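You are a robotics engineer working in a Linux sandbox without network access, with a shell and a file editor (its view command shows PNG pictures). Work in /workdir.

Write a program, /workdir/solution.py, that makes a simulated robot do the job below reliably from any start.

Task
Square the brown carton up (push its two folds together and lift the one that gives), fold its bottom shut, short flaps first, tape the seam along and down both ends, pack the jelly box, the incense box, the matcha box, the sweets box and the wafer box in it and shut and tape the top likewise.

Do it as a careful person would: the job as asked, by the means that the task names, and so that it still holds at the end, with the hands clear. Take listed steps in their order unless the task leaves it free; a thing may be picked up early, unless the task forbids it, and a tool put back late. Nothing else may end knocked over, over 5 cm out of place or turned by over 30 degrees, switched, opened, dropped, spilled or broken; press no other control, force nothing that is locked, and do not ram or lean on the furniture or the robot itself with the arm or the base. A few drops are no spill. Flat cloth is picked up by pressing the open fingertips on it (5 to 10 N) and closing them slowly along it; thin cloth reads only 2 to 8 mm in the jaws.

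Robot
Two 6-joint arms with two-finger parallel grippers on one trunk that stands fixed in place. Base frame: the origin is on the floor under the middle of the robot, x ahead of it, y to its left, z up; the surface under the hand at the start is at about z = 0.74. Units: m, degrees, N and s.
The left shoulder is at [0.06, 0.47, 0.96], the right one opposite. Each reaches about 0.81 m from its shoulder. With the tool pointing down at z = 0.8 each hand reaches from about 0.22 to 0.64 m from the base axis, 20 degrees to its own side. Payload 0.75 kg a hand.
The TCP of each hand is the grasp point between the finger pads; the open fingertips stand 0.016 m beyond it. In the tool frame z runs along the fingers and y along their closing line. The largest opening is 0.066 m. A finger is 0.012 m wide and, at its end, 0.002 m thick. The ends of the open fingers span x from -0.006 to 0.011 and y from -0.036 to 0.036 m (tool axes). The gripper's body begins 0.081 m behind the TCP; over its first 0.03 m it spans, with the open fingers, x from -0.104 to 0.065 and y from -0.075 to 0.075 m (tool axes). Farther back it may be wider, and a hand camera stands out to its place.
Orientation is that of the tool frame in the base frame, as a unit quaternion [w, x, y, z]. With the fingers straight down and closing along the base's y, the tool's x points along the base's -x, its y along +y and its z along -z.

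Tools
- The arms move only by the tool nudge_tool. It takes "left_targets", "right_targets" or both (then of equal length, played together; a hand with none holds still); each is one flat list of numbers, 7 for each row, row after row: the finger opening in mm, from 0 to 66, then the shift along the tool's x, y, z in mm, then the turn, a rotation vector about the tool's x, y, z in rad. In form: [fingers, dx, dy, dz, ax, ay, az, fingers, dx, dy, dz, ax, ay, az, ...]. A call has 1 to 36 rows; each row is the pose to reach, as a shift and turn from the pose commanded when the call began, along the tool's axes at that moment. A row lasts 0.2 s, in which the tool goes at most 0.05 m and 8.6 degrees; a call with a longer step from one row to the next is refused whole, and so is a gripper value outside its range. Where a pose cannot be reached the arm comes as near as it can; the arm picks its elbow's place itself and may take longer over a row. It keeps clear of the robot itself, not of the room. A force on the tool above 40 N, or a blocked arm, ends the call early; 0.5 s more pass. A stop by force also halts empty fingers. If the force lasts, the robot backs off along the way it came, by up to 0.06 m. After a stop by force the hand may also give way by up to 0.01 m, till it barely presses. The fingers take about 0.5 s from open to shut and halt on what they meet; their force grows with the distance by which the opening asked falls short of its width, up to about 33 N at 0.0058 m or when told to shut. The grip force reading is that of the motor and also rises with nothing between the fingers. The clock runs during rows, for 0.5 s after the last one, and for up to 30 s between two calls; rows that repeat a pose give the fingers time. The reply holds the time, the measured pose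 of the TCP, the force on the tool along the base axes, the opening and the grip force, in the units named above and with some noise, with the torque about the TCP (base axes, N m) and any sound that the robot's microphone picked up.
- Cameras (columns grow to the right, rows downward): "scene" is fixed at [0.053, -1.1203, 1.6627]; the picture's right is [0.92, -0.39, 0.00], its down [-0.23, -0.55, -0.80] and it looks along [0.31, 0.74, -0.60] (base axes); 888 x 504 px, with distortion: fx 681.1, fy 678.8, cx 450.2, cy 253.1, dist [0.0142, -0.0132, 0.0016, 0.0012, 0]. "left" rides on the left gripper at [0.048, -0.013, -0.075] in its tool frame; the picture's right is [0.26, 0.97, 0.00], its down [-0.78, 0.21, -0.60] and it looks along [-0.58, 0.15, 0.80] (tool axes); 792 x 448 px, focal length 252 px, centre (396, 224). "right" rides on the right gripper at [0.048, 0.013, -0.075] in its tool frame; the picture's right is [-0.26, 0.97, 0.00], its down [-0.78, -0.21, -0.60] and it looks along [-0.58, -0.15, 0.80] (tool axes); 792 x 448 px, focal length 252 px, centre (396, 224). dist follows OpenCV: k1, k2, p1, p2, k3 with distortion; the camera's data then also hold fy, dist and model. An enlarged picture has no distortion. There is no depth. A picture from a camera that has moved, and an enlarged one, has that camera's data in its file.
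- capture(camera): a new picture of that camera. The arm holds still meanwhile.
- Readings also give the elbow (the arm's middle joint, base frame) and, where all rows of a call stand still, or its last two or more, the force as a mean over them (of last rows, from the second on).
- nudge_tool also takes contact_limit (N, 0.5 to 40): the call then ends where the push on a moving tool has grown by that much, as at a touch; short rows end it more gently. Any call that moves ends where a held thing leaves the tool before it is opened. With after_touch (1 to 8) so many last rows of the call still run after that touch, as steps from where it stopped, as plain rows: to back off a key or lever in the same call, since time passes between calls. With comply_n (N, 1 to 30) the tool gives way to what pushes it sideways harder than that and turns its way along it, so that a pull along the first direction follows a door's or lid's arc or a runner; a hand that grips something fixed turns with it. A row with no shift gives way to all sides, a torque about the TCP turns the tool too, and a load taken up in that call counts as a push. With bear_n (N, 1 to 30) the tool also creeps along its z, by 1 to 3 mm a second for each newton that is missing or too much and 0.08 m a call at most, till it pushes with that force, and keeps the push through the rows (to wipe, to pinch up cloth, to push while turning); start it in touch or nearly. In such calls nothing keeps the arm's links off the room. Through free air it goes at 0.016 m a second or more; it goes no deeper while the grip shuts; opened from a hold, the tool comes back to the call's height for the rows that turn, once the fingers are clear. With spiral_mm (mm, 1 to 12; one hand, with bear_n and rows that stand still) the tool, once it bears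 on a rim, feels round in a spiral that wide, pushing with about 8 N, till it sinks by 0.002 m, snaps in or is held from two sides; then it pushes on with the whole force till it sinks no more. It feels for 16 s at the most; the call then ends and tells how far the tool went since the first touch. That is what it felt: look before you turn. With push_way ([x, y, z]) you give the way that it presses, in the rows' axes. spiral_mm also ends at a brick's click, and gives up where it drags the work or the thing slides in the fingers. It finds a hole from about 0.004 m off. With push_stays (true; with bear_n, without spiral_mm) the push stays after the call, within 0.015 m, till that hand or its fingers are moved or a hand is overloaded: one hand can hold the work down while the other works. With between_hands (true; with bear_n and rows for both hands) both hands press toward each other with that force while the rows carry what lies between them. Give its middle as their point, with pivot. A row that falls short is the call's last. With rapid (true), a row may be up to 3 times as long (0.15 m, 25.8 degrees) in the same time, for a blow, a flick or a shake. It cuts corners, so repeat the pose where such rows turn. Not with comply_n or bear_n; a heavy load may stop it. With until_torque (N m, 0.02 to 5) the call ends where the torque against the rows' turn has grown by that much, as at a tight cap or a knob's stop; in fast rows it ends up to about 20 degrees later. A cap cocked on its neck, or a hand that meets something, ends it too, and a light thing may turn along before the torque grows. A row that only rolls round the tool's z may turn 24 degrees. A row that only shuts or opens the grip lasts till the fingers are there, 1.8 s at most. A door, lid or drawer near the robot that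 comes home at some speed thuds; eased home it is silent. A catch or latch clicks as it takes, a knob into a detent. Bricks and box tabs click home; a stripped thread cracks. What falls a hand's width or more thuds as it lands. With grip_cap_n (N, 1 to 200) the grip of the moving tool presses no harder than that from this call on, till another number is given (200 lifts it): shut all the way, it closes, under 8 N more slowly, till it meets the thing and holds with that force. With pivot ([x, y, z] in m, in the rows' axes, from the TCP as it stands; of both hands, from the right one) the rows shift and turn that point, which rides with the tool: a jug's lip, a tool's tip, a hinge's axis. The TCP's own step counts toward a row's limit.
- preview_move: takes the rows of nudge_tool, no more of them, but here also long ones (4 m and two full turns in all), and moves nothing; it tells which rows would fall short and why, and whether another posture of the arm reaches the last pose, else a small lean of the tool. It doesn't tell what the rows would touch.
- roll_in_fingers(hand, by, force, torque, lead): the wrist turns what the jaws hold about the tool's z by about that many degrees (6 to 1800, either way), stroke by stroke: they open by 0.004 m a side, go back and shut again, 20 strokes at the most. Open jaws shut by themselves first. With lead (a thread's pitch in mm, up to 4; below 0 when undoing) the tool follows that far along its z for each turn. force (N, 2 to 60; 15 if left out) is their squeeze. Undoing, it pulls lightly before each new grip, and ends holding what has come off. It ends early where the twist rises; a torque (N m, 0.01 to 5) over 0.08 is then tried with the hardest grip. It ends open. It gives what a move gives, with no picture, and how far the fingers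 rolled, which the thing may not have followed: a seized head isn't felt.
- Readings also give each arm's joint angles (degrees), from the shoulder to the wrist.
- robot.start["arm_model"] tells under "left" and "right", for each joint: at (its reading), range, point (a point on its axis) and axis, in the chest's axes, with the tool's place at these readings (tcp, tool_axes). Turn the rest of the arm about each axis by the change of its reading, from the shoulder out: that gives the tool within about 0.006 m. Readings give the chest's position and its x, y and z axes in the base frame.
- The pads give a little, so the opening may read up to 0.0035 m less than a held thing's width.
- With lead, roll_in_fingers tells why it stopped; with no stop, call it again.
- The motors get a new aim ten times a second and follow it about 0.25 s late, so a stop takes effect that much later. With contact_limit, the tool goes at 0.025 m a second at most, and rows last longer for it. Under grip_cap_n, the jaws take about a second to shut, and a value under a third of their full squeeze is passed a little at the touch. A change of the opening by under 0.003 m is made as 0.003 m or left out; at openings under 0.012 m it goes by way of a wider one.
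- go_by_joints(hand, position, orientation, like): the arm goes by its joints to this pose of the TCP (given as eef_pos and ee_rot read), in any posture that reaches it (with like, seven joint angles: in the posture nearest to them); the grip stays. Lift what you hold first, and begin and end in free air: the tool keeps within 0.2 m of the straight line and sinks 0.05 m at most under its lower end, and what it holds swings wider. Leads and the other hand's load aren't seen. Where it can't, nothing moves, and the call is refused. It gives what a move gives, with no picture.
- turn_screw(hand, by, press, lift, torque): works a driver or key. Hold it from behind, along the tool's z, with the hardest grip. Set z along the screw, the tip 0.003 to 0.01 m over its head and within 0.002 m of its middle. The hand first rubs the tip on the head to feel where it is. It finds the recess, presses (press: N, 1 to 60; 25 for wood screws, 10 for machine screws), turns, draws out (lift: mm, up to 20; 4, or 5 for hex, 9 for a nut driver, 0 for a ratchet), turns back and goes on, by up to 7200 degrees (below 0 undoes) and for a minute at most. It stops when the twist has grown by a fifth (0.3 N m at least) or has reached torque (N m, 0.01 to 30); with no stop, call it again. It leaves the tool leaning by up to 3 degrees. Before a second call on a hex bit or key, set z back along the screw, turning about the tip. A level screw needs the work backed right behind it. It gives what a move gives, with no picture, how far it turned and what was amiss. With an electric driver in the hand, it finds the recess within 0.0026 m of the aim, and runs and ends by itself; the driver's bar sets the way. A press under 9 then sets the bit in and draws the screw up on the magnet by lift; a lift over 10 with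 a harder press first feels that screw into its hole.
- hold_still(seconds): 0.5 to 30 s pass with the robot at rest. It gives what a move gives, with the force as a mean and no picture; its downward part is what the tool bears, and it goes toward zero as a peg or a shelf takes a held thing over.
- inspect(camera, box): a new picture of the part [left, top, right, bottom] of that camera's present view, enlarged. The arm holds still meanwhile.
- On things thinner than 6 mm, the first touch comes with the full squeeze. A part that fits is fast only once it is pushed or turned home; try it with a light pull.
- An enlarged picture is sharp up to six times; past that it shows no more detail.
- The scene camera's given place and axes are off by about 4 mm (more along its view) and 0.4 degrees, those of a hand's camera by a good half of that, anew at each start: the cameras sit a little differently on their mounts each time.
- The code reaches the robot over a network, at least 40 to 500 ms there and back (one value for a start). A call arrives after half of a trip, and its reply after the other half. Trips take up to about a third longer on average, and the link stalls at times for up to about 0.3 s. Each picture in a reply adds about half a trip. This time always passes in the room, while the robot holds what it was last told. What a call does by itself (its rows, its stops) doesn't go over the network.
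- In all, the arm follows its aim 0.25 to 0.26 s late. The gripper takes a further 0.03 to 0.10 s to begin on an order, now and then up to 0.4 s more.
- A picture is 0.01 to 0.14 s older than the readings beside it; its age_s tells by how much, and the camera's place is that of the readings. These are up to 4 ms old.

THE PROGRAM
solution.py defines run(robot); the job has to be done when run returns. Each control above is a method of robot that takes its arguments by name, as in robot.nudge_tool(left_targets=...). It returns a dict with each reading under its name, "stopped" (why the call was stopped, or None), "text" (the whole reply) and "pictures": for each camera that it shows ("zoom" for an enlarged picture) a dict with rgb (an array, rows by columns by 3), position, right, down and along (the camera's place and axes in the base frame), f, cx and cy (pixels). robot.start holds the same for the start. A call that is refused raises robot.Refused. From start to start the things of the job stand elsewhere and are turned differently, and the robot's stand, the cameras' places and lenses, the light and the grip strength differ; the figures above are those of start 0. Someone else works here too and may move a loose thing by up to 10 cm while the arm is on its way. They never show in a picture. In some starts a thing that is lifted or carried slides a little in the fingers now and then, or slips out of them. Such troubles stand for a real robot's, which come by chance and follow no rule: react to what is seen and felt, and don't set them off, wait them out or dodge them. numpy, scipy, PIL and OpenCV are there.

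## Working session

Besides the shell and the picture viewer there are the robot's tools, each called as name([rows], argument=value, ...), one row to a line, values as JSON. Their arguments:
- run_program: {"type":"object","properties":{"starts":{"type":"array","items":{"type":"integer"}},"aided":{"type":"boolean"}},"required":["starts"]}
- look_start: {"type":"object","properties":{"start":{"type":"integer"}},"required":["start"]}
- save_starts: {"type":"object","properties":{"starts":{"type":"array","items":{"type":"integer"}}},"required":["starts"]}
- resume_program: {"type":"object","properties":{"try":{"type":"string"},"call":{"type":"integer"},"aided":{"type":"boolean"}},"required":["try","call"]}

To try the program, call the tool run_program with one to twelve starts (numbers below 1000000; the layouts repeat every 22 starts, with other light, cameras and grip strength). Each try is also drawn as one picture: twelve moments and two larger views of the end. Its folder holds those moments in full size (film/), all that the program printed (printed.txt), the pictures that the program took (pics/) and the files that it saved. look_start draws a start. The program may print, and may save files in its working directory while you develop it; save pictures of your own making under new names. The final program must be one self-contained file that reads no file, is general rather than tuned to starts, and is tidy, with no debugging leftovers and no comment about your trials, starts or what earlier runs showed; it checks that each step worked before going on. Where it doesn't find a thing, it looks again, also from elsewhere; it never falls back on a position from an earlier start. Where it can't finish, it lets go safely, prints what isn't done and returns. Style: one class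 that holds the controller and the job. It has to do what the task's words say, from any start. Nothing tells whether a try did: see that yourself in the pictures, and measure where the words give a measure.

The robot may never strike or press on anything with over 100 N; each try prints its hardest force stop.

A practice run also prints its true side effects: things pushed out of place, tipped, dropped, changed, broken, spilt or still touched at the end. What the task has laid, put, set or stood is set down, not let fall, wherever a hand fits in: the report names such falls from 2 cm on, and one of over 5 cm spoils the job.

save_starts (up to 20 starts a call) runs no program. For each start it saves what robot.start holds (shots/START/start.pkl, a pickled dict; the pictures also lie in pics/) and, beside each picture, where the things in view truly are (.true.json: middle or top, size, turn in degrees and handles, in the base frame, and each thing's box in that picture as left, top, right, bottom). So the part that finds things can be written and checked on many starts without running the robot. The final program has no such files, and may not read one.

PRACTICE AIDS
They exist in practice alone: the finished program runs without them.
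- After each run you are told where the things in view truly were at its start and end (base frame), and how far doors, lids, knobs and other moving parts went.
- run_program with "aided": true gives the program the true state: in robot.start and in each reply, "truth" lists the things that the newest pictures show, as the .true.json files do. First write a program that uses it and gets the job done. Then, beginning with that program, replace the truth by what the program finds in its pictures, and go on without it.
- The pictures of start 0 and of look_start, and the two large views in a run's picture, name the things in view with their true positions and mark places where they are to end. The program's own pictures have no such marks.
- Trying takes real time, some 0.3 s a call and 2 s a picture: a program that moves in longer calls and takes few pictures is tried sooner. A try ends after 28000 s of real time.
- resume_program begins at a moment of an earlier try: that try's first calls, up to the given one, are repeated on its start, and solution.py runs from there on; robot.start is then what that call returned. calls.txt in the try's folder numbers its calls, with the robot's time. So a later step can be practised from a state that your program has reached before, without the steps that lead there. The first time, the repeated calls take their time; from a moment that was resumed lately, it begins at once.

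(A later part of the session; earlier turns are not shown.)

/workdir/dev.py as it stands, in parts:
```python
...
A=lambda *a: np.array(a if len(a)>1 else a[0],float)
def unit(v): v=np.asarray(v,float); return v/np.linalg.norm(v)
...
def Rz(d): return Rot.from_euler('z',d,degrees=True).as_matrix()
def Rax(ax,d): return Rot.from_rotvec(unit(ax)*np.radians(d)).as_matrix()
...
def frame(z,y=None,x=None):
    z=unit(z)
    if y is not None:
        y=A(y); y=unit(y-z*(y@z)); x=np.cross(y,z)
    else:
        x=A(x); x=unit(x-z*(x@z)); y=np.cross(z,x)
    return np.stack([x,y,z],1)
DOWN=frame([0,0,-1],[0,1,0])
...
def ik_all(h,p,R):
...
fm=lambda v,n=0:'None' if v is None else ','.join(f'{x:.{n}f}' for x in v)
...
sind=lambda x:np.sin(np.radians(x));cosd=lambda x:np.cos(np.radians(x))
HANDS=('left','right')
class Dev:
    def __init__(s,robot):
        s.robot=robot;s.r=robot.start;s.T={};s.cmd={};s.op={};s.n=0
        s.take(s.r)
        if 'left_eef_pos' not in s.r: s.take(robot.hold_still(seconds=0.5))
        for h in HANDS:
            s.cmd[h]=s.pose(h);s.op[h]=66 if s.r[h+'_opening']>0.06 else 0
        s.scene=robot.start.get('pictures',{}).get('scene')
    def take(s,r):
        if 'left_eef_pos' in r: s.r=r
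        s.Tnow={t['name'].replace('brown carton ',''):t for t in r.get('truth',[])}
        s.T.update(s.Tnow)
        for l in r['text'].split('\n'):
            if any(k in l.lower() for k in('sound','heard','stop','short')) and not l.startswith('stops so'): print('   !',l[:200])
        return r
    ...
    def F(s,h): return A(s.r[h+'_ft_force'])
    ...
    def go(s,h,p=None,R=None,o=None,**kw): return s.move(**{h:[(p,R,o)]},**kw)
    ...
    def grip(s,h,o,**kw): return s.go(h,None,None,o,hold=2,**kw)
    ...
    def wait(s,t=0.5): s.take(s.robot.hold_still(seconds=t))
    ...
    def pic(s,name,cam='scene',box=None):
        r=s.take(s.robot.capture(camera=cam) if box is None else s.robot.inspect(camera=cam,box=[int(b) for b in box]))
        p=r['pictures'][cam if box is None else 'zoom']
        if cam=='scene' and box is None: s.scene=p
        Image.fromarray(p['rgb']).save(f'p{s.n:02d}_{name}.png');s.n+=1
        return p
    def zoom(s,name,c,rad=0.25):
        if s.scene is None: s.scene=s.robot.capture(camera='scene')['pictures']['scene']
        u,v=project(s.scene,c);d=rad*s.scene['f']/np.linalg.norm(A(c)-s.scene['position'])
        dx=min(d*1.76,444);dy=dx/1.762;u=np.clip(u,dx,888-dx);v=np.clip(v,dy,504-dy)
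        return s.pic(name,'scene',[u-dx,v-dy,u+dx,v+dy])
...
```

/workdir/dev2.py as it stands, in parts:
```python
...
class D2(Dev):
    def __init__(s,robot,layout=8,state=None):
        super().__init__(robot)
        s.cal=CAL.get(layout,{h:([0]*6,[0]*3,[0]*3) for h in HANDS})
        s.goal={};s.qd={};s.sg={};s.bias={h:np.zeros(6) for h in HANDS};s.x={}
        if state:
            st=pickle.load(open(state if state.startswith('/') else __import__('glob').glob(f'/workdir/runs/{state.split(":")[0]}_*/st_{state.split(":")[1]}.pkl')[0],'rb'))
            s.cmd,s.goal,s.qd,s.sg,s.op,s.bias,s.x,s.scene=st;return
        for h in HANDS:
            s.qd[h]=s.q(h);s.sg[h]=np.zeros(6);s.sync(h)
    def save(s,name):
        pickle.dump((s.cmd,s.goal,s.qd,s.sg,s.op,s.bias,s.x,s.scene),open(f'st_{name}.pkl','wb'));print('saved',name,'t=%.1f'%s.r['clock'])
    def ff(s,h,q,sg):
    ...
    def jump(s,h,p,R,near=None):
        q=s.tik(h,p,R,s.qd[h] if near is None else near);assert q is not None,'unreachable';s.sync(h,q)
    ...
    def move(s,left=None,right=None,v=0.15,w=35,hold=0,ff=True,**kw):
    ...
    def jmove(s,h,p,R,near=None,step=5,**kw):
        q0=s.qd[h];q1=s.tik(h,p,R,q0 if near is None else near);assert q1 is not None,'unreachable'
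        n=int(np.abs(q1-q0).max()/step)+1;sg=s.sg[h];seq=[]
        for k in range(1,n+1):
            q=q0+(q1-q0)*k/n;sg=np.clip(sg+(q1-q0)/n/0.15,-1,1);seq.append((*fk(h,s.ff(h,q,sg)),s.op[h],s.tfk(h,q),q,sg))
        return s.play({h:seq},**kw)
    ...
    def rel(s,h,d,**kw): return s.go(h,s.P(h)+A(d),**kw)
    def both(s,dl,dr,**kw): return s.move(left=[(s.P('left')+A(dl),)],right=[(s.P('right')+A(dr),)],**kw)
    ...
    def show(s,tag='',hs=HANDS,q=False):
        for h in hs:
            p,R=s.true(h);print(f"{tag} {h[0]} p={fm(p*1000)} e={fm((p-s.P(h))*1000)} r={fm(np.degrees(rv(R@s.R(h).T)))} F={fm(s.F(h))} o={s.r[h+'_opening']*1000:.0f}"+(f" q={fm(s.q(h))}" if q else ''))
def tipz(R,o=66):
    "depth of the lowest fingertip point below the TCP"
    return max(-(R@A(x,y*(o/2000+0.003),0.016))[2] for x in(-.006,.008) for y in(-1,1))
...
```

View /workdir/v/a.png

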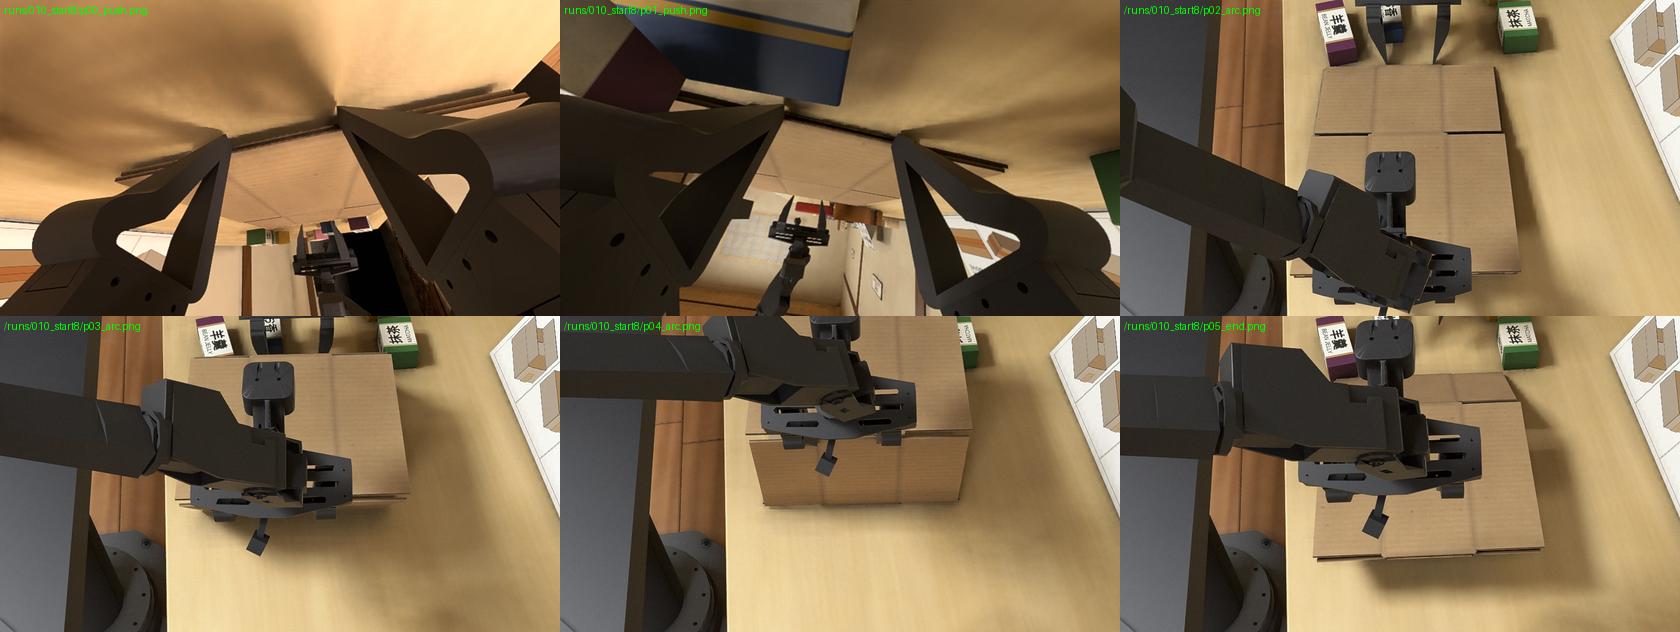

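```bash
cd /workdir; cat >> dev2.py <<'E'
TH=0.0035
def cparts(w,fl={}):
    "centres of the carton's parts in the root frame (origin front wall centre; x to right wall, y to top, z inward)"
    e=A(cosd(w),0,sind(w));c0=A(-.11,0,TH/2);c1=A(.11,0,TH/2);c2=c1+.15*e;c3=c0+.15*e;out={}
    for n,a,b,hh in(('front',c0,c1,.0505),('right',c1,c2,.0465),('back',c2,c3,.0505),('left',c3,c0,.0465)):
        t=unit(b-a);inn=np.cross(t,A(0,1,0));m=(a+b)/2-inn*TH/2;out[n+' wall' if n!='front' else 'brown carton']=m
        for e_,sg in(('top',1),('bottom',-1)):
            k=f'{n} {e_} flap';f=fl.get(k,0);out[k]=m+A(0,sg*hh,0)+.0382*(A(0,sg,0)*cosd(f)+inn*sind(f))
    return out
def cstate(d):
    "root position, root axes and wall angle from the truth"
    N=d.Tnow;w=next((t['now'] if n!='back wall' else 180-t['now'] for n,t in N.items() if n.endswith('wall')),None)
    if w is None: w=d.x.get('w',90)
    d.x['w']=w
    P=cparts(w,{n:t['now'] for n,t in N.items() if 'flap' in n});ks=[k for k in P if k in N]
    X=A([P[k] for k in ks]);Y=A([N[k]['centre'] for k in ks]);R=Rot.align_vectors(Y-Y.mean(0),X-X.mean(0))[0].as_matrix()
    return Y.mean(0)-R@X.mean(0),R,w
def cshow(d,tag=''):
    c,R,w=cstate(d);m=c+R@A(.075*cosd(w),0,.075*sind(w)+TH/2)
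    print(tag,'mid',fm(m*1000),'u',fm(R[:,0],2),'v',fm(R[:,1],2),f'w={w:.0f}',' '.join(f"{''.join(x[0] for x in n.split()[:2])}={t['now']:.0f}" for n,t in sorted(d.Tnow.items()) if 'flap' in n and abs(t['now'])>1.5),[n for n in d.Tnow if n.split()[-1] not in('box','flap','wall','gun','inside','carton')] or '')
    return c,R,w,m
E
cat > t.py <<'E'
from dev2 import *
c=A(0.45,-0.105,0.742);R=Rz(-95);u,v,_=R.T
def pin(w,side,inc,up,s=0.115,dep=0.09):
    e=u*cosd(w)+Z*sind(w);p=c+side*0.11*u+s*e-dep*v
    z=v*cosd(inc)-e*sind(inc);return p,frame(z,x=e*up)
for up in(1,-1):
  for w in(30,60,90,125):
    p,Rr=pin(w,1,25,up);print('R',up,w,fm(p*1000),[fm(q) for q in ik_all('right',p,Rr)], 'low',min((p+Rr@A(x,y,-.081))[2] for x,y in((-.104,.025),(-.104,-.025),(.03,.075),(-.03,.075),(.03,-.075),(-.03,-.075),(.065,.03),(.065,-.03))).round(3))
  p,Rr=pin(90,-1,25,up);print('L',up,fm(p*1000),[fm(q) for q in ik_all('left',p,Rr)])
  m=c+Z*.077
  for a in(45,90):
    Q=Rax(u,-a) if (Rax(u,-a)@-v)[2]>0 else Rax(u,a)
    for h,sd in(('left',-1),('right',1)):
        p,Rr=pin(90,sd,25,up);p=A(.38,-.03,.89)+Q@(p-m);print(a,h,fm(p*1000),[fm(q) for q in ik_all(h,p,Q@Rr)])
E
python3 t.py
```

```text
R 1 30 342,-306,800 ['48,48,156,-149,98,74', '48,48,156,31,-98,-106'] low 0.738
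R 1 60 346,-264,842 ['60,23,150,-125,65,27', '60,23,150,55,-65,-153'] low 0.777
R 1 90 351,-207,857 ['68,23,132,-94,60,-28', '68,23,132,86,-60,152'] low 0.797
R 1 125 357,-141,836 ['73,40,105,-76,75,-74', '73,40,105,104,-75,106'] low 0.773
L 1 370,12,857 ['74,41,92,-84,58,-53', '74,41,92,96,-58,127']
45 left 353,83,981 ['59,18,84,-18,68,-120', '59,18,84,162,-68,60']
45 right 334,-136,981 ['59,9,96,-19,67,-110', '59,9,96,161,-67,70']
90 left 427,76,980 []
90 right 408,-143,980 ['36,40,48,17,110,-135', '36,40,48,-163,-110,45']
R -1 30 342,-306,800 ['48,48,156,-149,98,-106', '48,48,156,31,-98,74'] low 0.738
R -1 60 346,-264,842 ['60,23,150,-125,65,-153', '60,23,150,55,-65,27'] low 0.805
R -1 90 351,-207,857 ['68,23,132,-94,60,152', '68,23,132,86,-60,-28'] low 0.832
R -1 125 357,-141,836 ['73,40,105,-76,75,106', '73,40,105,104,-75,-74'] low 0.799
L -1 370,12,857 ['74,41,92,-84,58,127', '74,41,92,96,-58,-53']
45 left 353,83,981 ['59,18,84,-18,68,60', '59,18,84,162,-68,-120']
45 right 334,-136,981 ['59,9,96,-19,67,70', '59,9,96,161,-67,-110']
90 left 427,76,980 []
90 right 408,-143,980 ['36,40,48,17,110,45', '36,40,48,-163,-110,-135']
```

```bash
cd /workdir; python3 - <<'E'
s=open('dev.py').read()
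s=s.replace("s.robot=robot;s.r=robot.start;","s.robot=Count(robot);s.r=robot.start;")
s=s.replace("class Dev:","""class Count:
    def __init__(s,r): s.r=r;s.n=0
    def __getattr__(s,k):
        f=getattr(s.r,k)
        def g(**kw): s.n+=1;return f(**kw)
        return g
class Dev:""")
s=s.replace("s.take(robot.hold_still(seconds=0.5))","s.take(s.robot.hold_still(seconds=0.5))")
open('dev.py','w').write(s)
s=open('dev2.py').read()
s=s.replace("s.cmd,s.goal,s.qd,s.sg,s.op,s.bias,s.x,s.scene=st;return","s.cmd,s.goal,s.qd,s.sg,s.op,s.bias,s.x,s.scene=st;s.robot.n+=s.x.get('n',0);return")
s=s.replace("        pickle.dump((s.cmd","        s.x['n']=s.robot.n;pickle.dump((s.cmd").replace("print('saved',name,'t=%.1f'%s.r['clock'])","print('saved',name,'call',s.robot.n)")
open('dev2.py','w').write(s)
E
cat > solution.py <<'E'
import sys;sys.path.insert(0,'/workdir')
from dev2 import *
def pin(c,R,w,side,inc,up=-1,s=0.12,dep=0.092):
    u,v,n=R.T;e=u*cosd(w)+n*sind(w);p=c+n*TH/2+side*0.11*u+s*e-dep*v
    return p,frame(v*cosd(inc)-e*sind(inc),x=e*up)
def run(robot):
    d=D2(robot)
    c=A(0.426,-0.128,0.74);u=Rz(-98)@A(1,0,0);v=np.cross(Z,u)
    RL=frame(u*sind(35)-Z*cosd(35),v)
    RR=frame(-u*sind(25)-Z*cosd(25),-v)
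    a=c-0.130*u+Z*tipz(RL);b=c+0.287*u+Z*tipz(RR)
    d.move(left=[(a+0.15*Z,RL),(a+0.015*Z,RL)],right=[(b+0.15*Z,RR),(b+0.015*Z,RR)],hold=1)
    d.both(-0.015*Z,-0.011*Z,v=0.03)
    d.rel('right',-0.04*u,v=0.03);b0=d.P('right')
    arc=lambda th:(b0+0.15*(u*(cosd(th)-1)+Z*sind(th)*(1 if th<25 else 0.9)),)
    d.move(right=[arc(t) for t in(5,10,20,30,45,60,72)],v=0.05);d.show('top');cshow(d);d.save('top')
    d.move(right=[arc(t) for t in(60,45,30)]+[(arc(30)[0]+0.04*u,),(arc(30)[0]+0.05*u+0.15*Z,)],v=0.08)
    d.rel('left',0.2*Z-0.08*u);c,R,w,m=cshow(d,'rest');d.save('rest')
    p,Rr=pin(c,R,w,1,30)
    d.jump('right',p-0.06*Rr[:,2]+0.05*Z,Rr,near=A(0,0,0,50,-70,20));d.show('pre',['right'],1)
    d.move(right=[(p-0.06*Rr[:,2],),(p,)],v=0.08);d.pic('pin','right');d.grip('right',0);d.show('pin',['right']);cshow(d);d.save('pin')
    for ww in(60,90,110,125):
        d.move(right=[pin(c,R,x,1,30) for x in np.linspace(w,ww,4)[1:]],v=0.08);w=ww;d.show(ww,['right']);cshow(d)
    d.zoom('over',m,0.2)
    d.move(right=[pin(c,R,x,1,30) for x in (115,105,95,90)],v=0.08);cshow(d,'back');d.save('back')
    d.grip('right',66);cshow(d,'free');d.wait(5);cshow(d,'5s');d.zoom('free',m,0.2)
E
```

```text
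(no output)
```

run_program(starts=[8], aided=true)

```text
start 8: the program crashed; ended at 23 s after 9 calls; force stops 0; side effects: none; picture: runs/017_start8/film.png
truly, at the start (base frame, m): brown carton middle [0.426, -0.128, 0.742], turned -98.0 degrees; jelly box middle [0.347, 0.07, 0.756], turned -83.0 degrees; brown carton inside top [0.382, -0.122, 0.818], turned -98.0 degrees; incense box middle [0.429, 0.1, 0.754], turned -92.0 degrees; matcha box middle [0.618, 0.038, 0.759], turned 87.0 degrees; sweets box middle [0.495, 0.241, 0.756], turned -131.0 degrees; wafer box middle [0.618, 0.15, 0.758], turned 24.0 degrees; brown carton left bottom flap middle [0.347, -0.081, 0.748], turned to 0.0 degrees (shut 90.0, open 0.0); brown carton front bottom flap middle [0.338, -0.116, 0.742], turned to 0.0 degrees (shut 90.0, open 0.0); brown carton left wall middle [0.431, -0.094, 0.748], turned to 2.0 degrees (shut 90.0, open 0.0); brown carton back bottom flap middle [0.316, -0.264, 0.751], turned to 0.0 degrees (shut 90.0, open 0.0); brown carton back wall middle [0.404, -0.277, 0.751], turned to 178.0 degrees (shut 90.0, open 0.0); brown carton right bottom flap middle [0.315, -0.299, 0.744], turned to -0.0 degrees (shut 90.0, open 0.0); brown carton left top flap middle [0.515, -0.106, 0.748], turned to 0.0 degrees (shut 90.0, open 0.0); brown carton front top flap middle [0.514, -0.141, 0.742], turned to 0.0 degrees (shut 90.0, open 0.0); brown carton right wall middle [0.399, -0.312, 0.744], turned to 2.0 degrees (shut 90.0, open 0.0)
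truly, at the end (base frame, m): brown carton middle [0.435, -0.117, 0.742], turned -96.0 degrees; jelly box middle [0.348, 0.072, 0.756], turned -83.0 degrees; brown carton inside top [0.391, -0.112, 0.818], turned -96.0 degrees; incense box middle [0.429, 0.1, 0.754], turned -92.0 degrees; matcha box middle [0.618, 0.038, 0.759], turned 87.0 degrees; sweets box middle [0.495, 0.241, 0.756], turned -131.0 degrees; wafer box middle [0.618, 0.15, 0.758], turned 24.0 degrees; brown carton back wall middle [0.421, -0.256, 0.8], turned to 158.7 degrees (shut 90.0, open 0.0); brown carton right wall middle [0.416, -0.297, 0.769], turned to 21.3 degrees (shut 90.0, open 0.0); brown carton left wall middle [0.439, -0.076, 0.773], turned to 21.3 degrees (shut 90.0, open 0.0); brown carton back bottom flap middle [0.332, -0.247, 0.8], turned to 0.0 degrees (shut 90.0, open 0.0); brown carton right bottom flap middle [0.332, -0.288, 0.769], turned to -0.0 degrees (shut 90.0, open 0.0); brown carton left bottom flap middle [0.355, -0.068, 0.772], turned to 1.2 degrees (shut 90.0, open 0.0); brown carton left top flap middle [0.524, -0.085, 0.773], turned to 0.0 degrees (shut 90.0, open 0.0); brown carton back top flap middle [0.509, -0.265, 0.8], turned to 0.0 degrees (shut 90.0, open 0.0); brown carton right top flap middle [0.501, -0.305, 0.769], turned to -0.0 degrees (shut 90.0, open 0.0)
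truly, parts that move: brown carton left bottom flap turns from 90 (shut) to 0 (open) degrees: 0 at the start, 0 to 1.4 on the way, 1.2 at the end; brown carton front bottom flap turns from 90 (shut) to 0 (open) degrees: 0 at the start, 0 to 0 on the way, 0 at the end; brown carton left wall turns from 90 (shut) to 0 (open) degrees: 2 at the start, 2 to 71.2 on the way, 21.3 at the end; brown carton back bottom flap turns from 90 (shut) to 0 (open) degrees: 0 at the start, 0 to 0 on the way, 0 at the end; brown carton back wall turns from 90 (shut) to 0 (open) degrees: 178 at the start, 108.8 to 178 on the way, 158.7 at the end; brown carton right bottom flap turns from 90 (shut) to 0 (open) degrees: -0 at the start, -0 to -0 on the way, -0 at the end; brown carton left top flap turns from 90 (shut) to 0 (open) degrees: 0 at the start, 0 to 0 on the way, 0 at the end; brown carton front top flap turns from 90 (shut) to 0 (open) degrees: 0 at the start, 0 to 0 on the way, 0 at the end
top l p=459,12,760 e=15,12,2 r=0,-1,1 F=-3,15,7 o=66
top r p=412,-274,901 e=6,-5,11 r=0,-2,-1 F=-11,-11,13 o=66
 mid 437,-134,815 u -0.13,-0.99,-0.00 v 0.99,-0.13,0.00 w=71  
saved top call 6
rest mid 428,-186,771 u -0.10,-0.99,-0.00 v 0.99,-0.10,0.00 w=21  
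saved rest call 8
Traceback (most recent call last):
  File "solution.py", line 20, in run
    d.jump('right',p-0.06*Rr[:,2]+0.05*Z,Rr,near=A(0,0,0,50,-70,20));d.show('pre',['right'],1)
    ~~~~~~^^^^^^^^^^^^^^^^^^^^^^^^^^^^^^^^^^^^^^^^^^^^^^^^^^^^^^^^^^
  File "/workdir/dev2.py", line 26, in jump
    q=s.tik(h,p,R,s.qd[h] if near is None else near);assert q is not None,'unreachable';s.sync(h,q)
                                                                                        ~~~~~~^^^^^
  File "/workdir/dev2.py", line 24, in sync
    s.sg[h]=np.sign(q-s.q(h));s.bias[h]*=0;qc=s.ff(h,q,s.sg[h]);s.joints(h,*fk(h,qc),like=qc);s.qd[h]=q;s.goal[h]=s.tfk(h,q)
                                                                ~~~~~~~~^^^^^^^^^^^^^^^^^^^^^
  File "/workdir/dev.py", line 123, in joints
    r=s.take(s.robot.go_by_joints(hand=h,position=[float(x) for x in p],orientation=[float(x) for x in R2q(R)],**kw))
             ~~~~~~~~~~~~~~~~~~~~^^^^^^^^^^^^^^^^^^^^^^^^^^^^^^^^^^^^^^^^^^^^^^^^^^^^^^^^^^^^^^^^^^^^^^^^^^^^^^^^^^^
  File "/workdir/dev.py", line 63, in g
    def g(**kw): s.n+=1;return f(**kw)
                               ~^^^^^^
Refused: it found no way there; nothing moved
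```

```bash
cd /workdir
cat > solution.py <<'E'
import sys;sys.path.insert(0,'/workdir')
from dev2 import *
def pin(c,R,w,side,inc,up=-1,s=0.12,dep=0.092):
    u,v,n=R.T;e=u*cosd(w)+n*sind(w);p=c+n*TH/2+side*0.11*u+s*e-dep*v
    return p,frame(v*cosd(inc)-e*sind(inc),x=e*up)
def carry(d,name,to,yaw):
    b=d.T[name];p=A(b['centre']);p[2]=0.74+b['size'][2]-0.002;R=Rz(b['yaw'])@DOWN;R2=Rz(yaw)@DOWN;q=A(*to,p[2])
    d.move(left=[(p+0.1*Z,R,66),(p+0.03*Z,)]);d.go('left',p,v=0.06);d.grip('left',0,grip_cap_n=8);print(d.r['left_opening'],d.r['left_grip_force'])
    d.move(left=[(p+0.07*Z,),(q+0.07*Z,R2),(q+0.02*Z,)]);d.show('carry',['left']);print(d.T[name]['centre'],d.T[name]['tilt']);d.go('left',q,v=0.05);d.grip('left',66,grip_cap_n=200);d.rel('left',0.08*Z)
def run(robot):
    d=D2(robot)
    carry(d,'incense box',(0.41,0.27),-90);carry(d,'jelly box',(0.33,0.25),-90)
    c=A(0.426,-0.128,0.74);u=Rz(-98)@A(1,0,0);v=np.cross(Z,u)
    RL=frame(u*sind(48)-Z*cosd(48),x=-v)
    RR=frame(-u*sind(25)-Z*cosd(25),-v)
    a=c-0.132*u+Z*tipz(RL,0);b=c+0.287*u+Z*tipz(RR)
    d.move(left=[(a+0.15*Z,RL,0),(a+0.015*Z,RL)],right=[(b+0.15*Z,RR),(b+0.015*Z,RR)],hold=1);d.save('near')
    d.both(-0.015*Z,-0.011*Z,v=0.03);d.show('dn',q=1)
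    d.rel('right',-0.04*u,v=0.03);b0=d.P('right');d.show('in');cshow(d)
    arc=lambda th:(b0+0.15*(u*(cosd(th)-1)+Z*sind(th)*0.97),)
    d.move(right=[arc(t) for t in(5,10,20,30,45,60)],v=0.05);d.show('60');cshow(d);d.save('60')
    for t in(75,85,95,102):
        ok=d.move(right=[arc(t)],v=0.05);d.show(t);cshow(d)
        if not ok or d.F('left')@-u>20: break
    d.zoom('top',c+0.05*Z,0.2)
    d.move(right=[arc(t) for t in(75,60,45,35)]+[(arc(35)[0]+0.04*u,),(arc(35)[0]+0.05*u+0.15*Z,)],v=0.08)
    d.rel('left',0.2*Z-0.08*u);c,R,w,m=cshow(d,'rest');d.save('rest')
E
```

```text
(no output)
```

run_program(starts=[8], aided=true)

```text
start 8: the program ran to its end; ended at 60 s after 27 calls; force stops 0; side effects: none; picture: runs/018_start8/film.png
truly, at the start (base frame, m): brown carton middle [0.426, -0.128, 0.742], turned -98.0 degrees; jelly box middle [0.347, 0.07, 0.756], turned -83.0 degrees; brown carton inside top [0.382, -0.122, 0.818], turned -98.0 degrees; incense box middle [0.429, 0.1, 0.754], turned -92.0 degrees; matcha box middle [0.618, 0.038, 0.759], turned 87.0 degrees; sweets box middle [0.495, 0.241, 0.756], turned -131.0 degrees; wafer box middle [0.618, 0.15, 0.758], turned 24.0 degrees; brown carton left bottom flap middle [0.347, -0.081, 0.748], turned to 0.0 degrees (shut 90.0, open 0.0); brown carton front bottom flap middle [0.338, -0.116, 0.742], turned to 0.0 degrees (shut 90.0, open 0.0); brown carton left wall middle [0.431, -0.094, 0.748], turned to 2.0 degrees (shut 90.0, open 0.0); brown carton back bottom flap middle [0.316, -0.264, 0.751], turned to 0.0 degrees (shut 90.0, open 0.0); brown carton back wall middle [0.404, -0.277, 0.751], turned to 178.0 degrees (shut 90.0, open 0.0); brown carton right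 bottom flap middle [0.315, -0.299, 0.744], turned to -0.0 degrees (shut 90.0, open 0.0); brown carton left top flap middle [0.515, -0.106, 0.748], turned to 0.0 degrees (shut 90.0, open 0.0); brown carton front top flap middle [0.514, -0.141, 0.742], turned to 0.0 degrees (shut 90.0, open 0.0); brown carton right wall middle [0.399, -0.312, 0.744], turned to 2.0 degrees (shut 90.0, open 0.0)
truly, at the end (base frame, m): brown carton middle [0.435, -0.12, 0.742], turned -98.0 degrees; jelly box middle [0.332, 0.251, 0.756], turned -90.0 degrees; brown carton inside top [0.391, -0.114, 0.818], turned -98.0 degrees; incense box middle [0.412, 0.27, 0.754], turned -90.0 degrees; matcha box middle [0.618, 0.038, 0.759], turned 87.0 degrees; sweets box middle [0.495, 0.241, 0.756], turned -131.0 degrees; wafer box middle [0.618, 0.15, 0.758], turned 24.0 degrees; brown carton left wall middle [0.442, -0.068, 0.792], turned to 38.5 degrees (shut 90.0, open 0.0); brown carton back wall middle [0.419, -0.236, 0.839], turned to 141.5 degrees (shut 90.0, open 0.0); brown carton left bottom flap middle [0.358, -0.056, 0.792], turned to 0.0 degrees (shut 90.0, open 0.0); brown carton right wall middle [0.411, -0.288, 0.789], turned to 38.5 degrees (shut 90.0, open 0.0); brown carton left top flap middle [0.526, -0.08, 0.792], turned to 0.0 degrees (shut 90.0, open 0.0); brown carton back bottom flap middle [0.331, -0.224, 0.839], turned to 0.0 degrees (shut 90.0, open 0.0); brown carton right bottom flap middle [0.327, -0.276, 0.789], turned to -0.0 degrees (shut 90.0, open 0.0); brown carton back top flap middle [0.506, -0.248, 0.839], turned to 0.0 degrees (shut 90.0, open 0.0); brown carton right top flap middle [0.495, -0.3, 0.789], turned to -0.0 degrees (shut 90.0, open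 0.0)
truly, parts that move: brown carton left bottom flap turns from 90 (shut) to 0 (open) degrees: 0 at the start, 0 to 0 on the way, 0 at the end; brown carton front bottom flap turns from 90 (shut) to 0 (open) degrees: 0 at the start, 0 to 0.6 on the way, 0.6 at the end; brown carton left wall turns from 90 (shut) to 0 (open) degrees: 2 at the start, 2 to 113.4 on the way, 38.5 at the end; brown carton back bottom flap turns from 90 (shut) to 0 (open) degrees: 0 at the start, 0 to 0 on the way, 0 at the end; brown carton back wall turns from 90 (shut) to 0 (open) degrees: 178 at the start, 66.6 to 178 on the way, 141.5 at the end; brown carton right bottom flap turns from 90 (shut) to 0 (open) degrees: -0 at the start, -0 to -0 on the way, -0 at the end; brown carton left top flap turns from 90 (shut) to 0 (open) degrees: 0 at the start, 0 to 0 on the way, 0 at the end; brown carton front top flap turns from 90 (shut) to 0 (open) degrees: 0 at the start, 0 to 0 on the way, 0 at the end
0.0371 6.8
carry l p=411,270,788 e=1,0,2 r=-0,-0,-0 F=2,-2,3 o=37
[0.411, 0.27, 0.777] 0
0.0416 7.1
carry l p=331,250,792 e=1,-0,2 r=-0,-0,-0 F=2,-4,3 o=42
[0.332, 0.251, 0.779] 1
saved near call 17
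dn l p=444,2,755 e=0,-1,2 r=0,-0,-0 F=-12,10,6 o=0 q=38,57,71,64,46,-16
dn r p=386,-412,762 e=-0,0,0 r=0,0,0 F=-4,1,5 o=66 q=-7,24,129,50,35,-128
in l p=451,7,755 e=6,4,2 r=0,-1,0 F=-6,10,5 o=0
in r p=396,-379,763 e=4,-7,1 r=-1,-0,-1 F=-10,-10,7 o=66
 mid 419,-189,746 u -0.15,-0.99,-0.00 v 0.99,-0.15,0.00 w=2  
60 l p=452,8,753 e=8,6,1 r=0,-1,1 F=-4,8,4 o=0
60 r p=404,-302,889 e=2,-4,2 r=-0,-0,-1 F=-3,-5,-5 o=66
 mid 426,-150,809 u -0.15,-0.99,-0.00 v 0.99,-0.15,0.00 w=61  
saved 60 call 20
75 l p=451,8,753 e=7,5,0 r=0,-1,0 F=-3,8,4 o=0
75 r p=409,-266,905 e=2,-3,2 r=-0,-1,-0 F=-11,-7,2 o=66
 mid 428,-132,817 u -0.14,-0.99,-0.00 v 0.99,-0.14,0.00 w=77  
85 l p=450,7,753 e=6,4,0 r=0,-1,0 F=-6,10,5 o=0
85 r p=412,-239,909 e=1,-2,3 r=-0,-0,-0 F=-11,-7,1 o=66
 mid 429,-120,819 u -0.14,-0.99,-0.00 v 0.99,-0.14,0.00 w=88  
95 l p=450,6,753 e=6,4,0 r=0,-1,1 F=-5,8,4 o=0
95 r p=416,-214,909 e=2,-3,2 r=-0,-0,-0 F=-12,-10,4 o=66
 mid 431,-108,819 u -0.14,-0.99,-0.01 v 0.99,-0.14,-0.00 w=98  
102 l p=455,10,753 e=10,7,-0 r=0,-0,1 F=-4,9,4 o=0
102 r p=419,-201,904 e=2,-8,-0 r=-1,0,-1 F=-11,-14,1 o=66
 mid 434,-112,819 u -0.15,-0.99,-0.02 v 0.99,-0.15,0.01 w=112  
rest mid 427,-178,791 u -0.14,-0.99,-0.00 v 0.99,-0.14,-0.00 w=38  
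saved rest call 27
```

```bash
cd /workdir
cat > solution.py <<'E'
import sys;sys.path.insert(0,'/workdir')
from dev2 import *
def run(robot):
    d=D2(robot,state='018:near')
    c=A(0.426,-0.128,0.74);u=Rz(-98)@A(1,0,0);v=np.cross(Z,u)
    RR=frame(-u*sind(28)-Z*cosd(28),x=-v);lo=RR@A(0,0.034,0.016);lo=lo if lo[2]<(RR@A(0,-0.034,0.016))[2] else RR@A(0,-0.034,0.016)
    d.rel('right',0.1*Z);b=c+0.28*u+0.004*Z-lo
    d.jmove('right',b+0.1*Z,RR);d.go('right',b+0.012*Z)
    d.both(-0.015*Z,-0.012*Z,v=0.03);d.show('dn',q=1)
    d.rel('right',-0.04*u,v=0.03);b0=d.P('right');d.show('in');cshow(d);d.pic('in','right')
    arc=lambda th:(b0+0.15*(u*(cosd(th)-1)+Z*sind(th)*0.97),)
    d.move(right=[arc(t) for t in(5,10,20,30,45,60)],v=0.05);d.show('60');cshow(d)
    d.move(right=[arc(t) for t in(75,86)],v=0.05);d.show('86');cshow(d);d.save('86')
    d.rel('right',-0.02*Z,v=0.04);d.show('dn',['right']);cshow(d)
    d.rel('right',-0.012*Z,v=0.03);d.show('dn',['right']);cshow(d);d.zoom('pin',c+0.05*Z,0.2);d.pic('pin','right')
    d.move(left=[(d.P('left')-0.05*u+0.02*Z,),(d.P('left')-0.08*u+0.1*Z,)]);cshow(d,'left off');d.save('pinned')
E
```

```text
(no output)
```

resume_program(try="018_start8", call=17, aided=true)

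```text
start 8: the program ran to its end; ended at 61 s after 13 calls; force stops 0; side effects: gift carton right is still touched; picture: runs/019_start8/film.png
truly, at the start (base frame, m): brown carton middle [0.426, -0.128, 0.742], turned -98.0 degrees; jelly box middle [0.347, 0.07, 0.756], turned -83.0 degrees; brown carton inside top [0.382, -0.122, 0.818], turned -98.0 degrees; incense box middle [0.429, 0.1, 0.754], turned -92.0 degrees; matcha box middle [0.618, 0.038, 0.759], turned 87.0 degrees; sweets box middle [0.495, 0.241, 0.756], turned -131.0 degrees; wafer box middle [0.618, 0.15, 0.758], turned 24.0 degrees; brown carton left bottom flap middle [0.347, -0.081, 0.748], turned to 0.0 degrees (shut 90.0, open 0.0); brown carton front bottom flap middle [0.338, -0.116, 0.742], turned to 0.0 degrees (shut 90.0, open 0.0); brown carton left wall middle [0.431, -0.094, 0.748], turned to 2.0 degrees (shut 90.0, open 0.0); brown carton back bottom flap middle [0.316, -0.264, 0.751], turned to 0.0 degrees (shut 90.0, open 0.0); brown carton back wall middle [0.404, -0.277, 0.751], turned to 178.0 degrees (shut 90.0, open 0.0); brown carton right bottom flap middle [0.315, -0.299, 0.744], turned to -0.0 degrees (shut 90.0, open 0.0); brown carton left top flap middle [0.515, -0.106, 0.748], turned to 0.0 degrees (shut 90.0, open 0.0); brown carton front top flap middle [0.514, -0.141, 0.742], turned to 0.0 degrees (shut 90.0, open 0.0); brown carton right wall middle [0.399, -0.312, 0.744], turned to 2.0 degrees (shut 90.0, open 0.0)
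truly, at the end (base frame, m): brown carton middle [0.44, -0.031, 0.782], turned -97.0 degrees; jelly box middle [0.332, 0.251, 0.756], turned -90.0 degrees; brown carton inside top [0.399, 0.002, 0.853], turned -97.0 degrees; incense box middle [0.412, 0.27, 0.754], turned -90.0 degrees; matcha box middle [0.618, 0.038, 0.759], turned 87.0 degrees; sweets box middle [0.495, 0.241, 0.756], turned -131.0 degrees; wafer box middle [0.618, 0.15, 0.758], turned 24.0 degrees; brown carton right wall middle [0.421, -0.196, 0.863], turned to 12.0 degrees (shut 90.0, open 0.0); brown carton back wall middle [0.426, -0.154, 0.868], turned to 168.0 degrees (shut 90.0, open 0.0); brown carton right bottom flap middle [0.337, -0.186, 0.863], turned to 0.0 degrees (shut 90.0, open 0.0); brown carton right top flap middle [0.506, -0.205, 0.863], turned to -0.1 degrees (shut 90.0, open 0.0); brown carton left wall middle [0.445, 0.01, 0.786], turned to 12.0 degrees (shut 90.0, open 0.0); brown carton back bottom flap middle [0.338, -0.144, 0.868], turned to 0.0 degrees (shut 90.0, open 0.0); brown carton back top flap middle [0.514, -0.164, 0.867], turned to 0.1 degrees (shut 90.0, open 0.0); brown carton left top flap middle [0.529, 0.0, 0.786], turned to 0.3 degrees (shut 90.0, open 0.0); brown carton left bottom flap middle [0.36, 0.02, 0.786], turned to 0.1 degrees (shut 90.0, open 0.0)
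truly, parts that move: brown carton left bottom flap turns from 90 (shut) to 0 (open) degrees: 0 at the start, 0 to 0.1 on the way, 0.1 at the end; brown carton front bottom flap turns from 90 (shut) to 0 (open) degrees: 0 at the start, 0 to 0 on the way, 0 at the end; brown carton left wall turns from 90 (shut) to 0 (open) degrees: 2 at the start, 2 to 31.7 on the way, 12 at the end; brown carton back bottom flap turns from 90 (shut) to 0 (open) degrees: 0 at the start, 0 to 0 on the way, 0 at the end; brown carton back wall turns from 90 (shut) to 0 (open) degrees: 178 at the start, 148.4 to 178 on the way, 168 at the end; brown carton right bottom flap turns from 90 (shut) to 0 (open) degrees: -0 at the start, -0 to -0 on the way, 0 at the end; brown carton left top flap turns from 90 (shut) to 0 (open) degrees: 0 at the start, 0 to 0.3 on the way, 0.3 at the end; brown carton front top flap turns from 90 (shut) to 0 (open) degrees: 0 at the start, 0 to 0 on the way, 0 at the end
dn l p=444,3,756 e=-0,-0,3 r=0,-0,-0 F=-12,10,6 o=0 q=38,57,71,64,46,-16
dn r p=393,-383,776 e=3,0,2 r=-0,-1,0 F=3,-1,5 o=66 q=-3,23,128,55,37,-38
in l p=449,6,755 e=4,3,2 r=0,-1,0 F=-8,13,6 o=0
in r p=398,-348,774 e=2,-5,-0 r=-1,-0,-0 F=-10,-7,6 o=66
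 mid 419,-190,746 u -0.15,-0.99,-0.00 v 0.99,-0.15,-0.00 w=2  
60 l p=447,4,754 e=3,1,1 r=0,-1,0 F=-8,7,5 o=0
60 r p=406,-270,899 e=0,-1,-1 r=-0,0,-0 F=-1,-1,-7 o=66
 mid 422,-168,834 u -0.12,-0.87,0.48 v 0.99,-0.14,-0.00 w=2  
86 l p=454,10,752 e=9,7,-1 r=0,-1,1 F=-3,13,8 o=0
86 r p=426,-220,930 e=11,-15,10 r=-0,-2,-1 F=-13,-23,12 o=66
 mid 434,-146,858 u -0.09,-0.78,0.62 v 0.99,-0.12,-0.00 w=2  
saved 86 call 25
dn r p=424,-216,909 e=9,-11,10 r=0,-1,-1 F=3,-13,16 o=66
 mid 436,-140,848 u -0.13,-0.90,0.41 v 0.99,-0.14,0.00 w=28  
dn r p=425,-212,909 e=10,-7,22 r=1,-2,-1 F=-3,-21,30 o=66
 mid 436,-138,847 u -0.13,-0.91,0.39 v 0.99,-0.14,0.00 w=32  
left off mid 433,-93,825 u -0.11,-0.93,0.36 v 0.99,-0.11,-0.00 w=12  
saved pinned call 30
```

```bash
cd /workdir; ./vw 3 560
```

```text
/workdir/runs/019_start8 3
```

View /workdir/v/a.png

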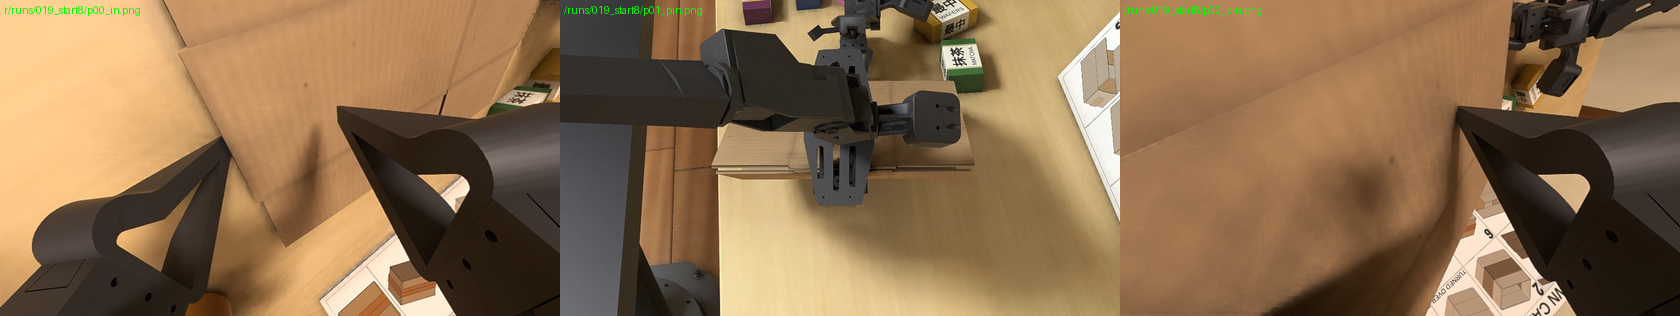

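```bash
cd /workdir
cat > solution.py <<'E'
import sys;sys.path.insert(0,'/workdir')
from dev2 import *
def run(robot):
    d=D2(robot,state='018:near')
    c=A(0.426,-0.128,0.74);u=Rz(-98)@A(1,0,0);v=np.cross(Z,u)
    def T(tip,t):
        R=frame(-u*sind(t)-Z*cosd(t),x=-v);return tip-R@A(0,0.034*np.sign(R[:,1]@u),0.016),R
    d.rel('right',0.1*Z);b=c+0.28*u+0.003*Z
    d.jmove('right',*T(b+0.1*Z,15));d.go('right',*T(b+0.012*Z,15))
    d.move(left=[(d.P('left')-0.014*Z,)],right=[T(b,15)],v=0.03);d.save('dn')
    b=b-0.05*u;d.go('right',*T(b,15),v=0.03);d.show('in');cshow(d)
    arc=lambda th:T(b+0.15*(u*(cosd(th)-1)+Z*sind(th))+0.012*u*min(1,th/45),np.interp(th,[30,85],[15,35]))
    for ts in((5,10),(15,20),(30,),(45,60),(75,86)):
        d.move(right=[arc(t) for t in ts],v=0.05);d.show(ts[-1],['right']);cshow(d)
    d.save('86')
    d.rel('right',-0.025*Z,v=0.04);d.show('dn',['right']);cshow(d)
    d.rel('right',-0.012*Z,v=0.03);d.show('dn',['right']);cshow(d);d.zoom('pin',c+0.05*Z,0.2);d.pic('pin','right')
    d.move(left=[(d.P('left')-0.05*u+0.02*Z,),(d.P('left')-0.08*u+0.1*Z,)]);cshow(d,'left off');d.save('pinned')
E
```

```text
(no output)
```

resume_program(try="018_start8", call=17, aided=true)

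```text
start 8: the program ran to its end; ended at 64 s after 15 calls; force stops 0; side effects: gift carton right is still touched; picture: runs/020_start8/film.png
truly, at the start (base frame, m): brown carton middle [0.426, -0.128, 0.742], turned -98.0 degrees; jelly box middle [0.347, 0.07, 0.756], turned -83.0 degrees; brown carton inside top [0.382, -0.122, 0.818], turned -98.0 degrees; incense box middle [0.429, 0.1, 0.754], turned -92.0 degrees; matcha box middle [0.618, 0.038, 0.759], turned 87.0 degrees; sweets box middle [0.495, 0.241, 0.756], turned -131.0 degrees; wafer box middle [0.618, 0.15, 0.758], turned 24.0 degrees; brown carton left bottom flap middle [0.347, -0.081, 0.748], turned to 0.0 degrees (shut 90.0, open 0.0); brown carton front bottom flap middle [0.338, -0.116, 0.742], turned to 0.0 degrees (shut 90.0, open 0.0); brown carton left wall middle [0.431, -0.094, 0.748], turned to 2.0 degrees (shut 90.0, open 0.0); brown carton back bottom flap middle [0.316, -0.264, 0.751], turned to 0.0 degrees (shut 90.0, open 0.0); brown carton back wall middle [0.404, -0.277, 0.751], turned to 178.0 degrees (shut 90.0, open 0.0); brown carton right bottom flap middle [0.315, -0.299, 0.744], turned to -0.0 degrees (shut 90.0, open 0.0); brown carton left top flap middle [0.515, -0.106, 0.748], turned to 0.0 degrees (shut 90.0, open 0.0); brown carton front top flap middle [0.514, -0.141, 0.742], turned to 0.0 degrees (shut 90.0, open 0.0); brown carton right wall middle [0.399, -0.312, 0.744], turned to 2.0 degrees (shut 90.0, open 0.0)
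truly, at the end (base frame, m): brown carton middle [0.432, -0.036, 0.779], turned -98.0 degrees; jelly box middle [0.332, 0.251, 0.756], turned -90.0 degrees; brown carton inside top [0.392, -0.004, 0.851], turned -98.0 degrees; incense box middle [0.412, 0.27, 0.754], turned -90.0 degrees; matcha box middle [0.618, 0.038, 0.759], turned 87.0 degrees; sweets box middle [0.495, 0.241, 0.756], turned -131.0 degrees; wafer box middle [0.618, 0.15, 0.758], turned 24.0 degrees; brown carton right wall middle [0.41, -0.202, 0.858], turned to 12.6 degrees (shut 90.0, open 0.0); brown carton back wall middle [0.416, -0.16, 0.864], turned to 167.4 degrees (shut 90.0, open 0.0); brown carton right top flap middle [0.495, -0.213, 0.857], turned to -0.0 degrees (shut 90.0, open 0.0); brown carton right bottom flap middle [0.326, -0.191, 0.857], turned to -0.1 degrees (shut 90.0, open 0.0); brown carton left wall middle [0.438, 0.005, 0.786], turned to 12.6 degrees (shut 90.0, open 0.0); brown carton back top flap middle [0.504, -0.172, 0.864], turned to 0.1 degrees (shut 90.0, open 0.0); brown carton back bottom flap middle [0.328, -0.148, 0.864], turned to 0.1 degrees (shut 90.0, open 0.0); brown carton left top flap middle [0.522, -0.006, 0.785], turned to 0.4 degrees (shut 90.0, open 0.0); brown carton left bottom flap middle [0.354, 0.016, 0.785], turned to 0.4 degrees (shut 90.0, open 0.0)
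truly, parts that move: brown carton left bottom flap turns from 90 (shut) to 0 (open) degrees: 0 at the start, 0 to 0.4 on the way, 0.4 at the end; brown carton front bottom flap turns from 90 (shut) to 0 (open) degrees: 0 at the start, 0 to 0 on the way, 0 at the end; brown carton left wall turns from 90 (shut) to 0 (open) degrees: 2 at the start, 2 to 31.8 on the way, 12.6 at the end; brown carton back bottom flap turns from 90 (shut) to 0 (open) degrees: 0 at the start, 0 to 0.1 on the way, 0.1 at the end; brown carton back wall turns from 90 (shut) to 0 (open) degrees: 178 at the start, 148.3 to 178 on the way, 167.4 at the end; brown carton right bottom flap turns from 90 (shut) to 0 (open) degrees: -0 at the start, -0.1 to -0 on the way, -0.1 at the end; brown carton left top flap turns from 90 (shut) to 0 (open) degrees: 0 at the start, 0 to 0.4 on the way, 0.4 at the end; brown carton front top flap turns from 90 (shut) to 0 (open) degrees: 0 at the start, 0 to 0 on the way, 0 at the end
saved dn call 21
in l p=453,10,755 e=9,7,1 r=0,-1,1 F=-7,15,7 o=0
in r p=400,-338,766 e=2,-10,-1 r=-1,-0,-0 F=-13,-15,8 o=66
 mid 420,-185,746 u -0.14,-0.99,-0.00 v 0.99,-0.14,-0.00 w=2  
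10 r p=399,-336,789 e=1,-9,-4 r=-1,0,-0 F=-2,-10,-9 o=66
 mid 419,-184,758 u -0.15,-0.99,0.06 v 0.99,-0.15,0.00 w=2  
20 r p=399,-334,815 e=0,-10,-4 r=-1,0,-1 F=-4,-12,-8 o=66
 mid 419,-183,771 u -0.15,-0.98,0.13 v 0.99,-0.15,0.00 w=2  
30 r p=401,-329,839 e=1,-14,-3 r=-1,0,-0 F=-5,-15,-6 o=66
 mid 420,-180,783 u -0.15,-0.97,0.20 v 0.99,-0.15,0.00 w=2  
60 r p=407,-271,900 e=1,-1,-2 r=-0,0,0 F=-2,-2,-8 o=66
 mid 419,-168,836 u -0.11,-0.87,0.48 v 0.99,-0.13,-0.00 w=2  
86 r p=422,-223,932 e=8,-12,7 r=-0,-1,-1 F=-11,-21,11 o=66
 mid 424,-150,856 u -0.10,-0.79,0.60 v 0.99,-0.12,0.00 w=2  
saved 86 call 27
dn r p=426,-228,912 e=11,-17,11 r=-0,-2,-1 F=-0,-23,21 o=66
 mid 429,-148,846 u -0.11,-0.84,0.53 v 0.99,-0.13,0.00 w=4  
dn r p=421,-225,893 e=6,-14,4 r=-1,-1,-1 F=-1,-22,18 o=66
 mid 428,-146,837 u -0.14,-0.94,0.32 v 0.99,-0.14,0.01 w=32  
left off mid 424,-98,822 u -0.12,-0.93,0.34 v 0.99,-0.13,-0.00 w=13  
saved pinned call 32
```

```bash
cd /workdir
cat > solution.py <<'E'
import sys;sys.path.insert(0,'/workdir')
from dev2 import *
def run(robot):
    d=D2(robot,state='018:60')
    u=Rz(-98)@A(1,0,0);v=np.cross(Z,u)
    b0=d.P('right')-0.15*(u*(cosd(60)-1)+Z*sind(60)*0.97)
    arc=lambda th:(b0+0.15*(u*(cosd(th)-1)+Z*sind(th)*0.96),)
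    d.move(right=[arc(t) for t in(75,86)],v=0.05);d.show('86');cshow(d)
    d.move(left=[(d.P('left')-0.05*u+0.02*Z,),(d.P('left')-0.08*u+0.14*Z,)]);c,R,w,m=cshow(d,'left off');d.save('pinned')
    u,v,n=R.T
    hinge=c-0.11175*u-0.0465*v+0.085*Z
    RL=frame(unit(v+0.35*u)*cosd(20)-Z*sind(20),x=-Z)
    def at(f,r=0.062,off=0.006):
        e=-v*cosd(f)+u*sind(f);o=-u*cosd(f)-v*sind(f);return (hinge+r*e+off*o-0.016*RL[:,2],RL)
    d.jmove('left',at(-20)[0]-0.05*v+0.03*Z,RL);d.move(left=[at(-20)]);d.show('pre',['left'],1);d.save('pre')
    for top in(45,90,130):
        d.move(left=[at(f) for f in np.arange(0,top+1,15)],v=0.08);cshow(d,f'push {top}')
        d.move(left=[at(f) for f in np.arange(top,-1,-15)],v=0.15);cshow(d,'free');d.wait(10);cshow(d,'10s')
    d.move(left=[at(f) for f in np.arange(45,101,15)],v=0.08);d.wait(20);cshow(d,'held');d.pic('held','left');d.save('held')
    d.move(left=[at(f) for f in np.arange(90,-1,-15)],v=0.15);cshow(d,'free');d.pic('free','left')
E
```

```text
(no output)
```

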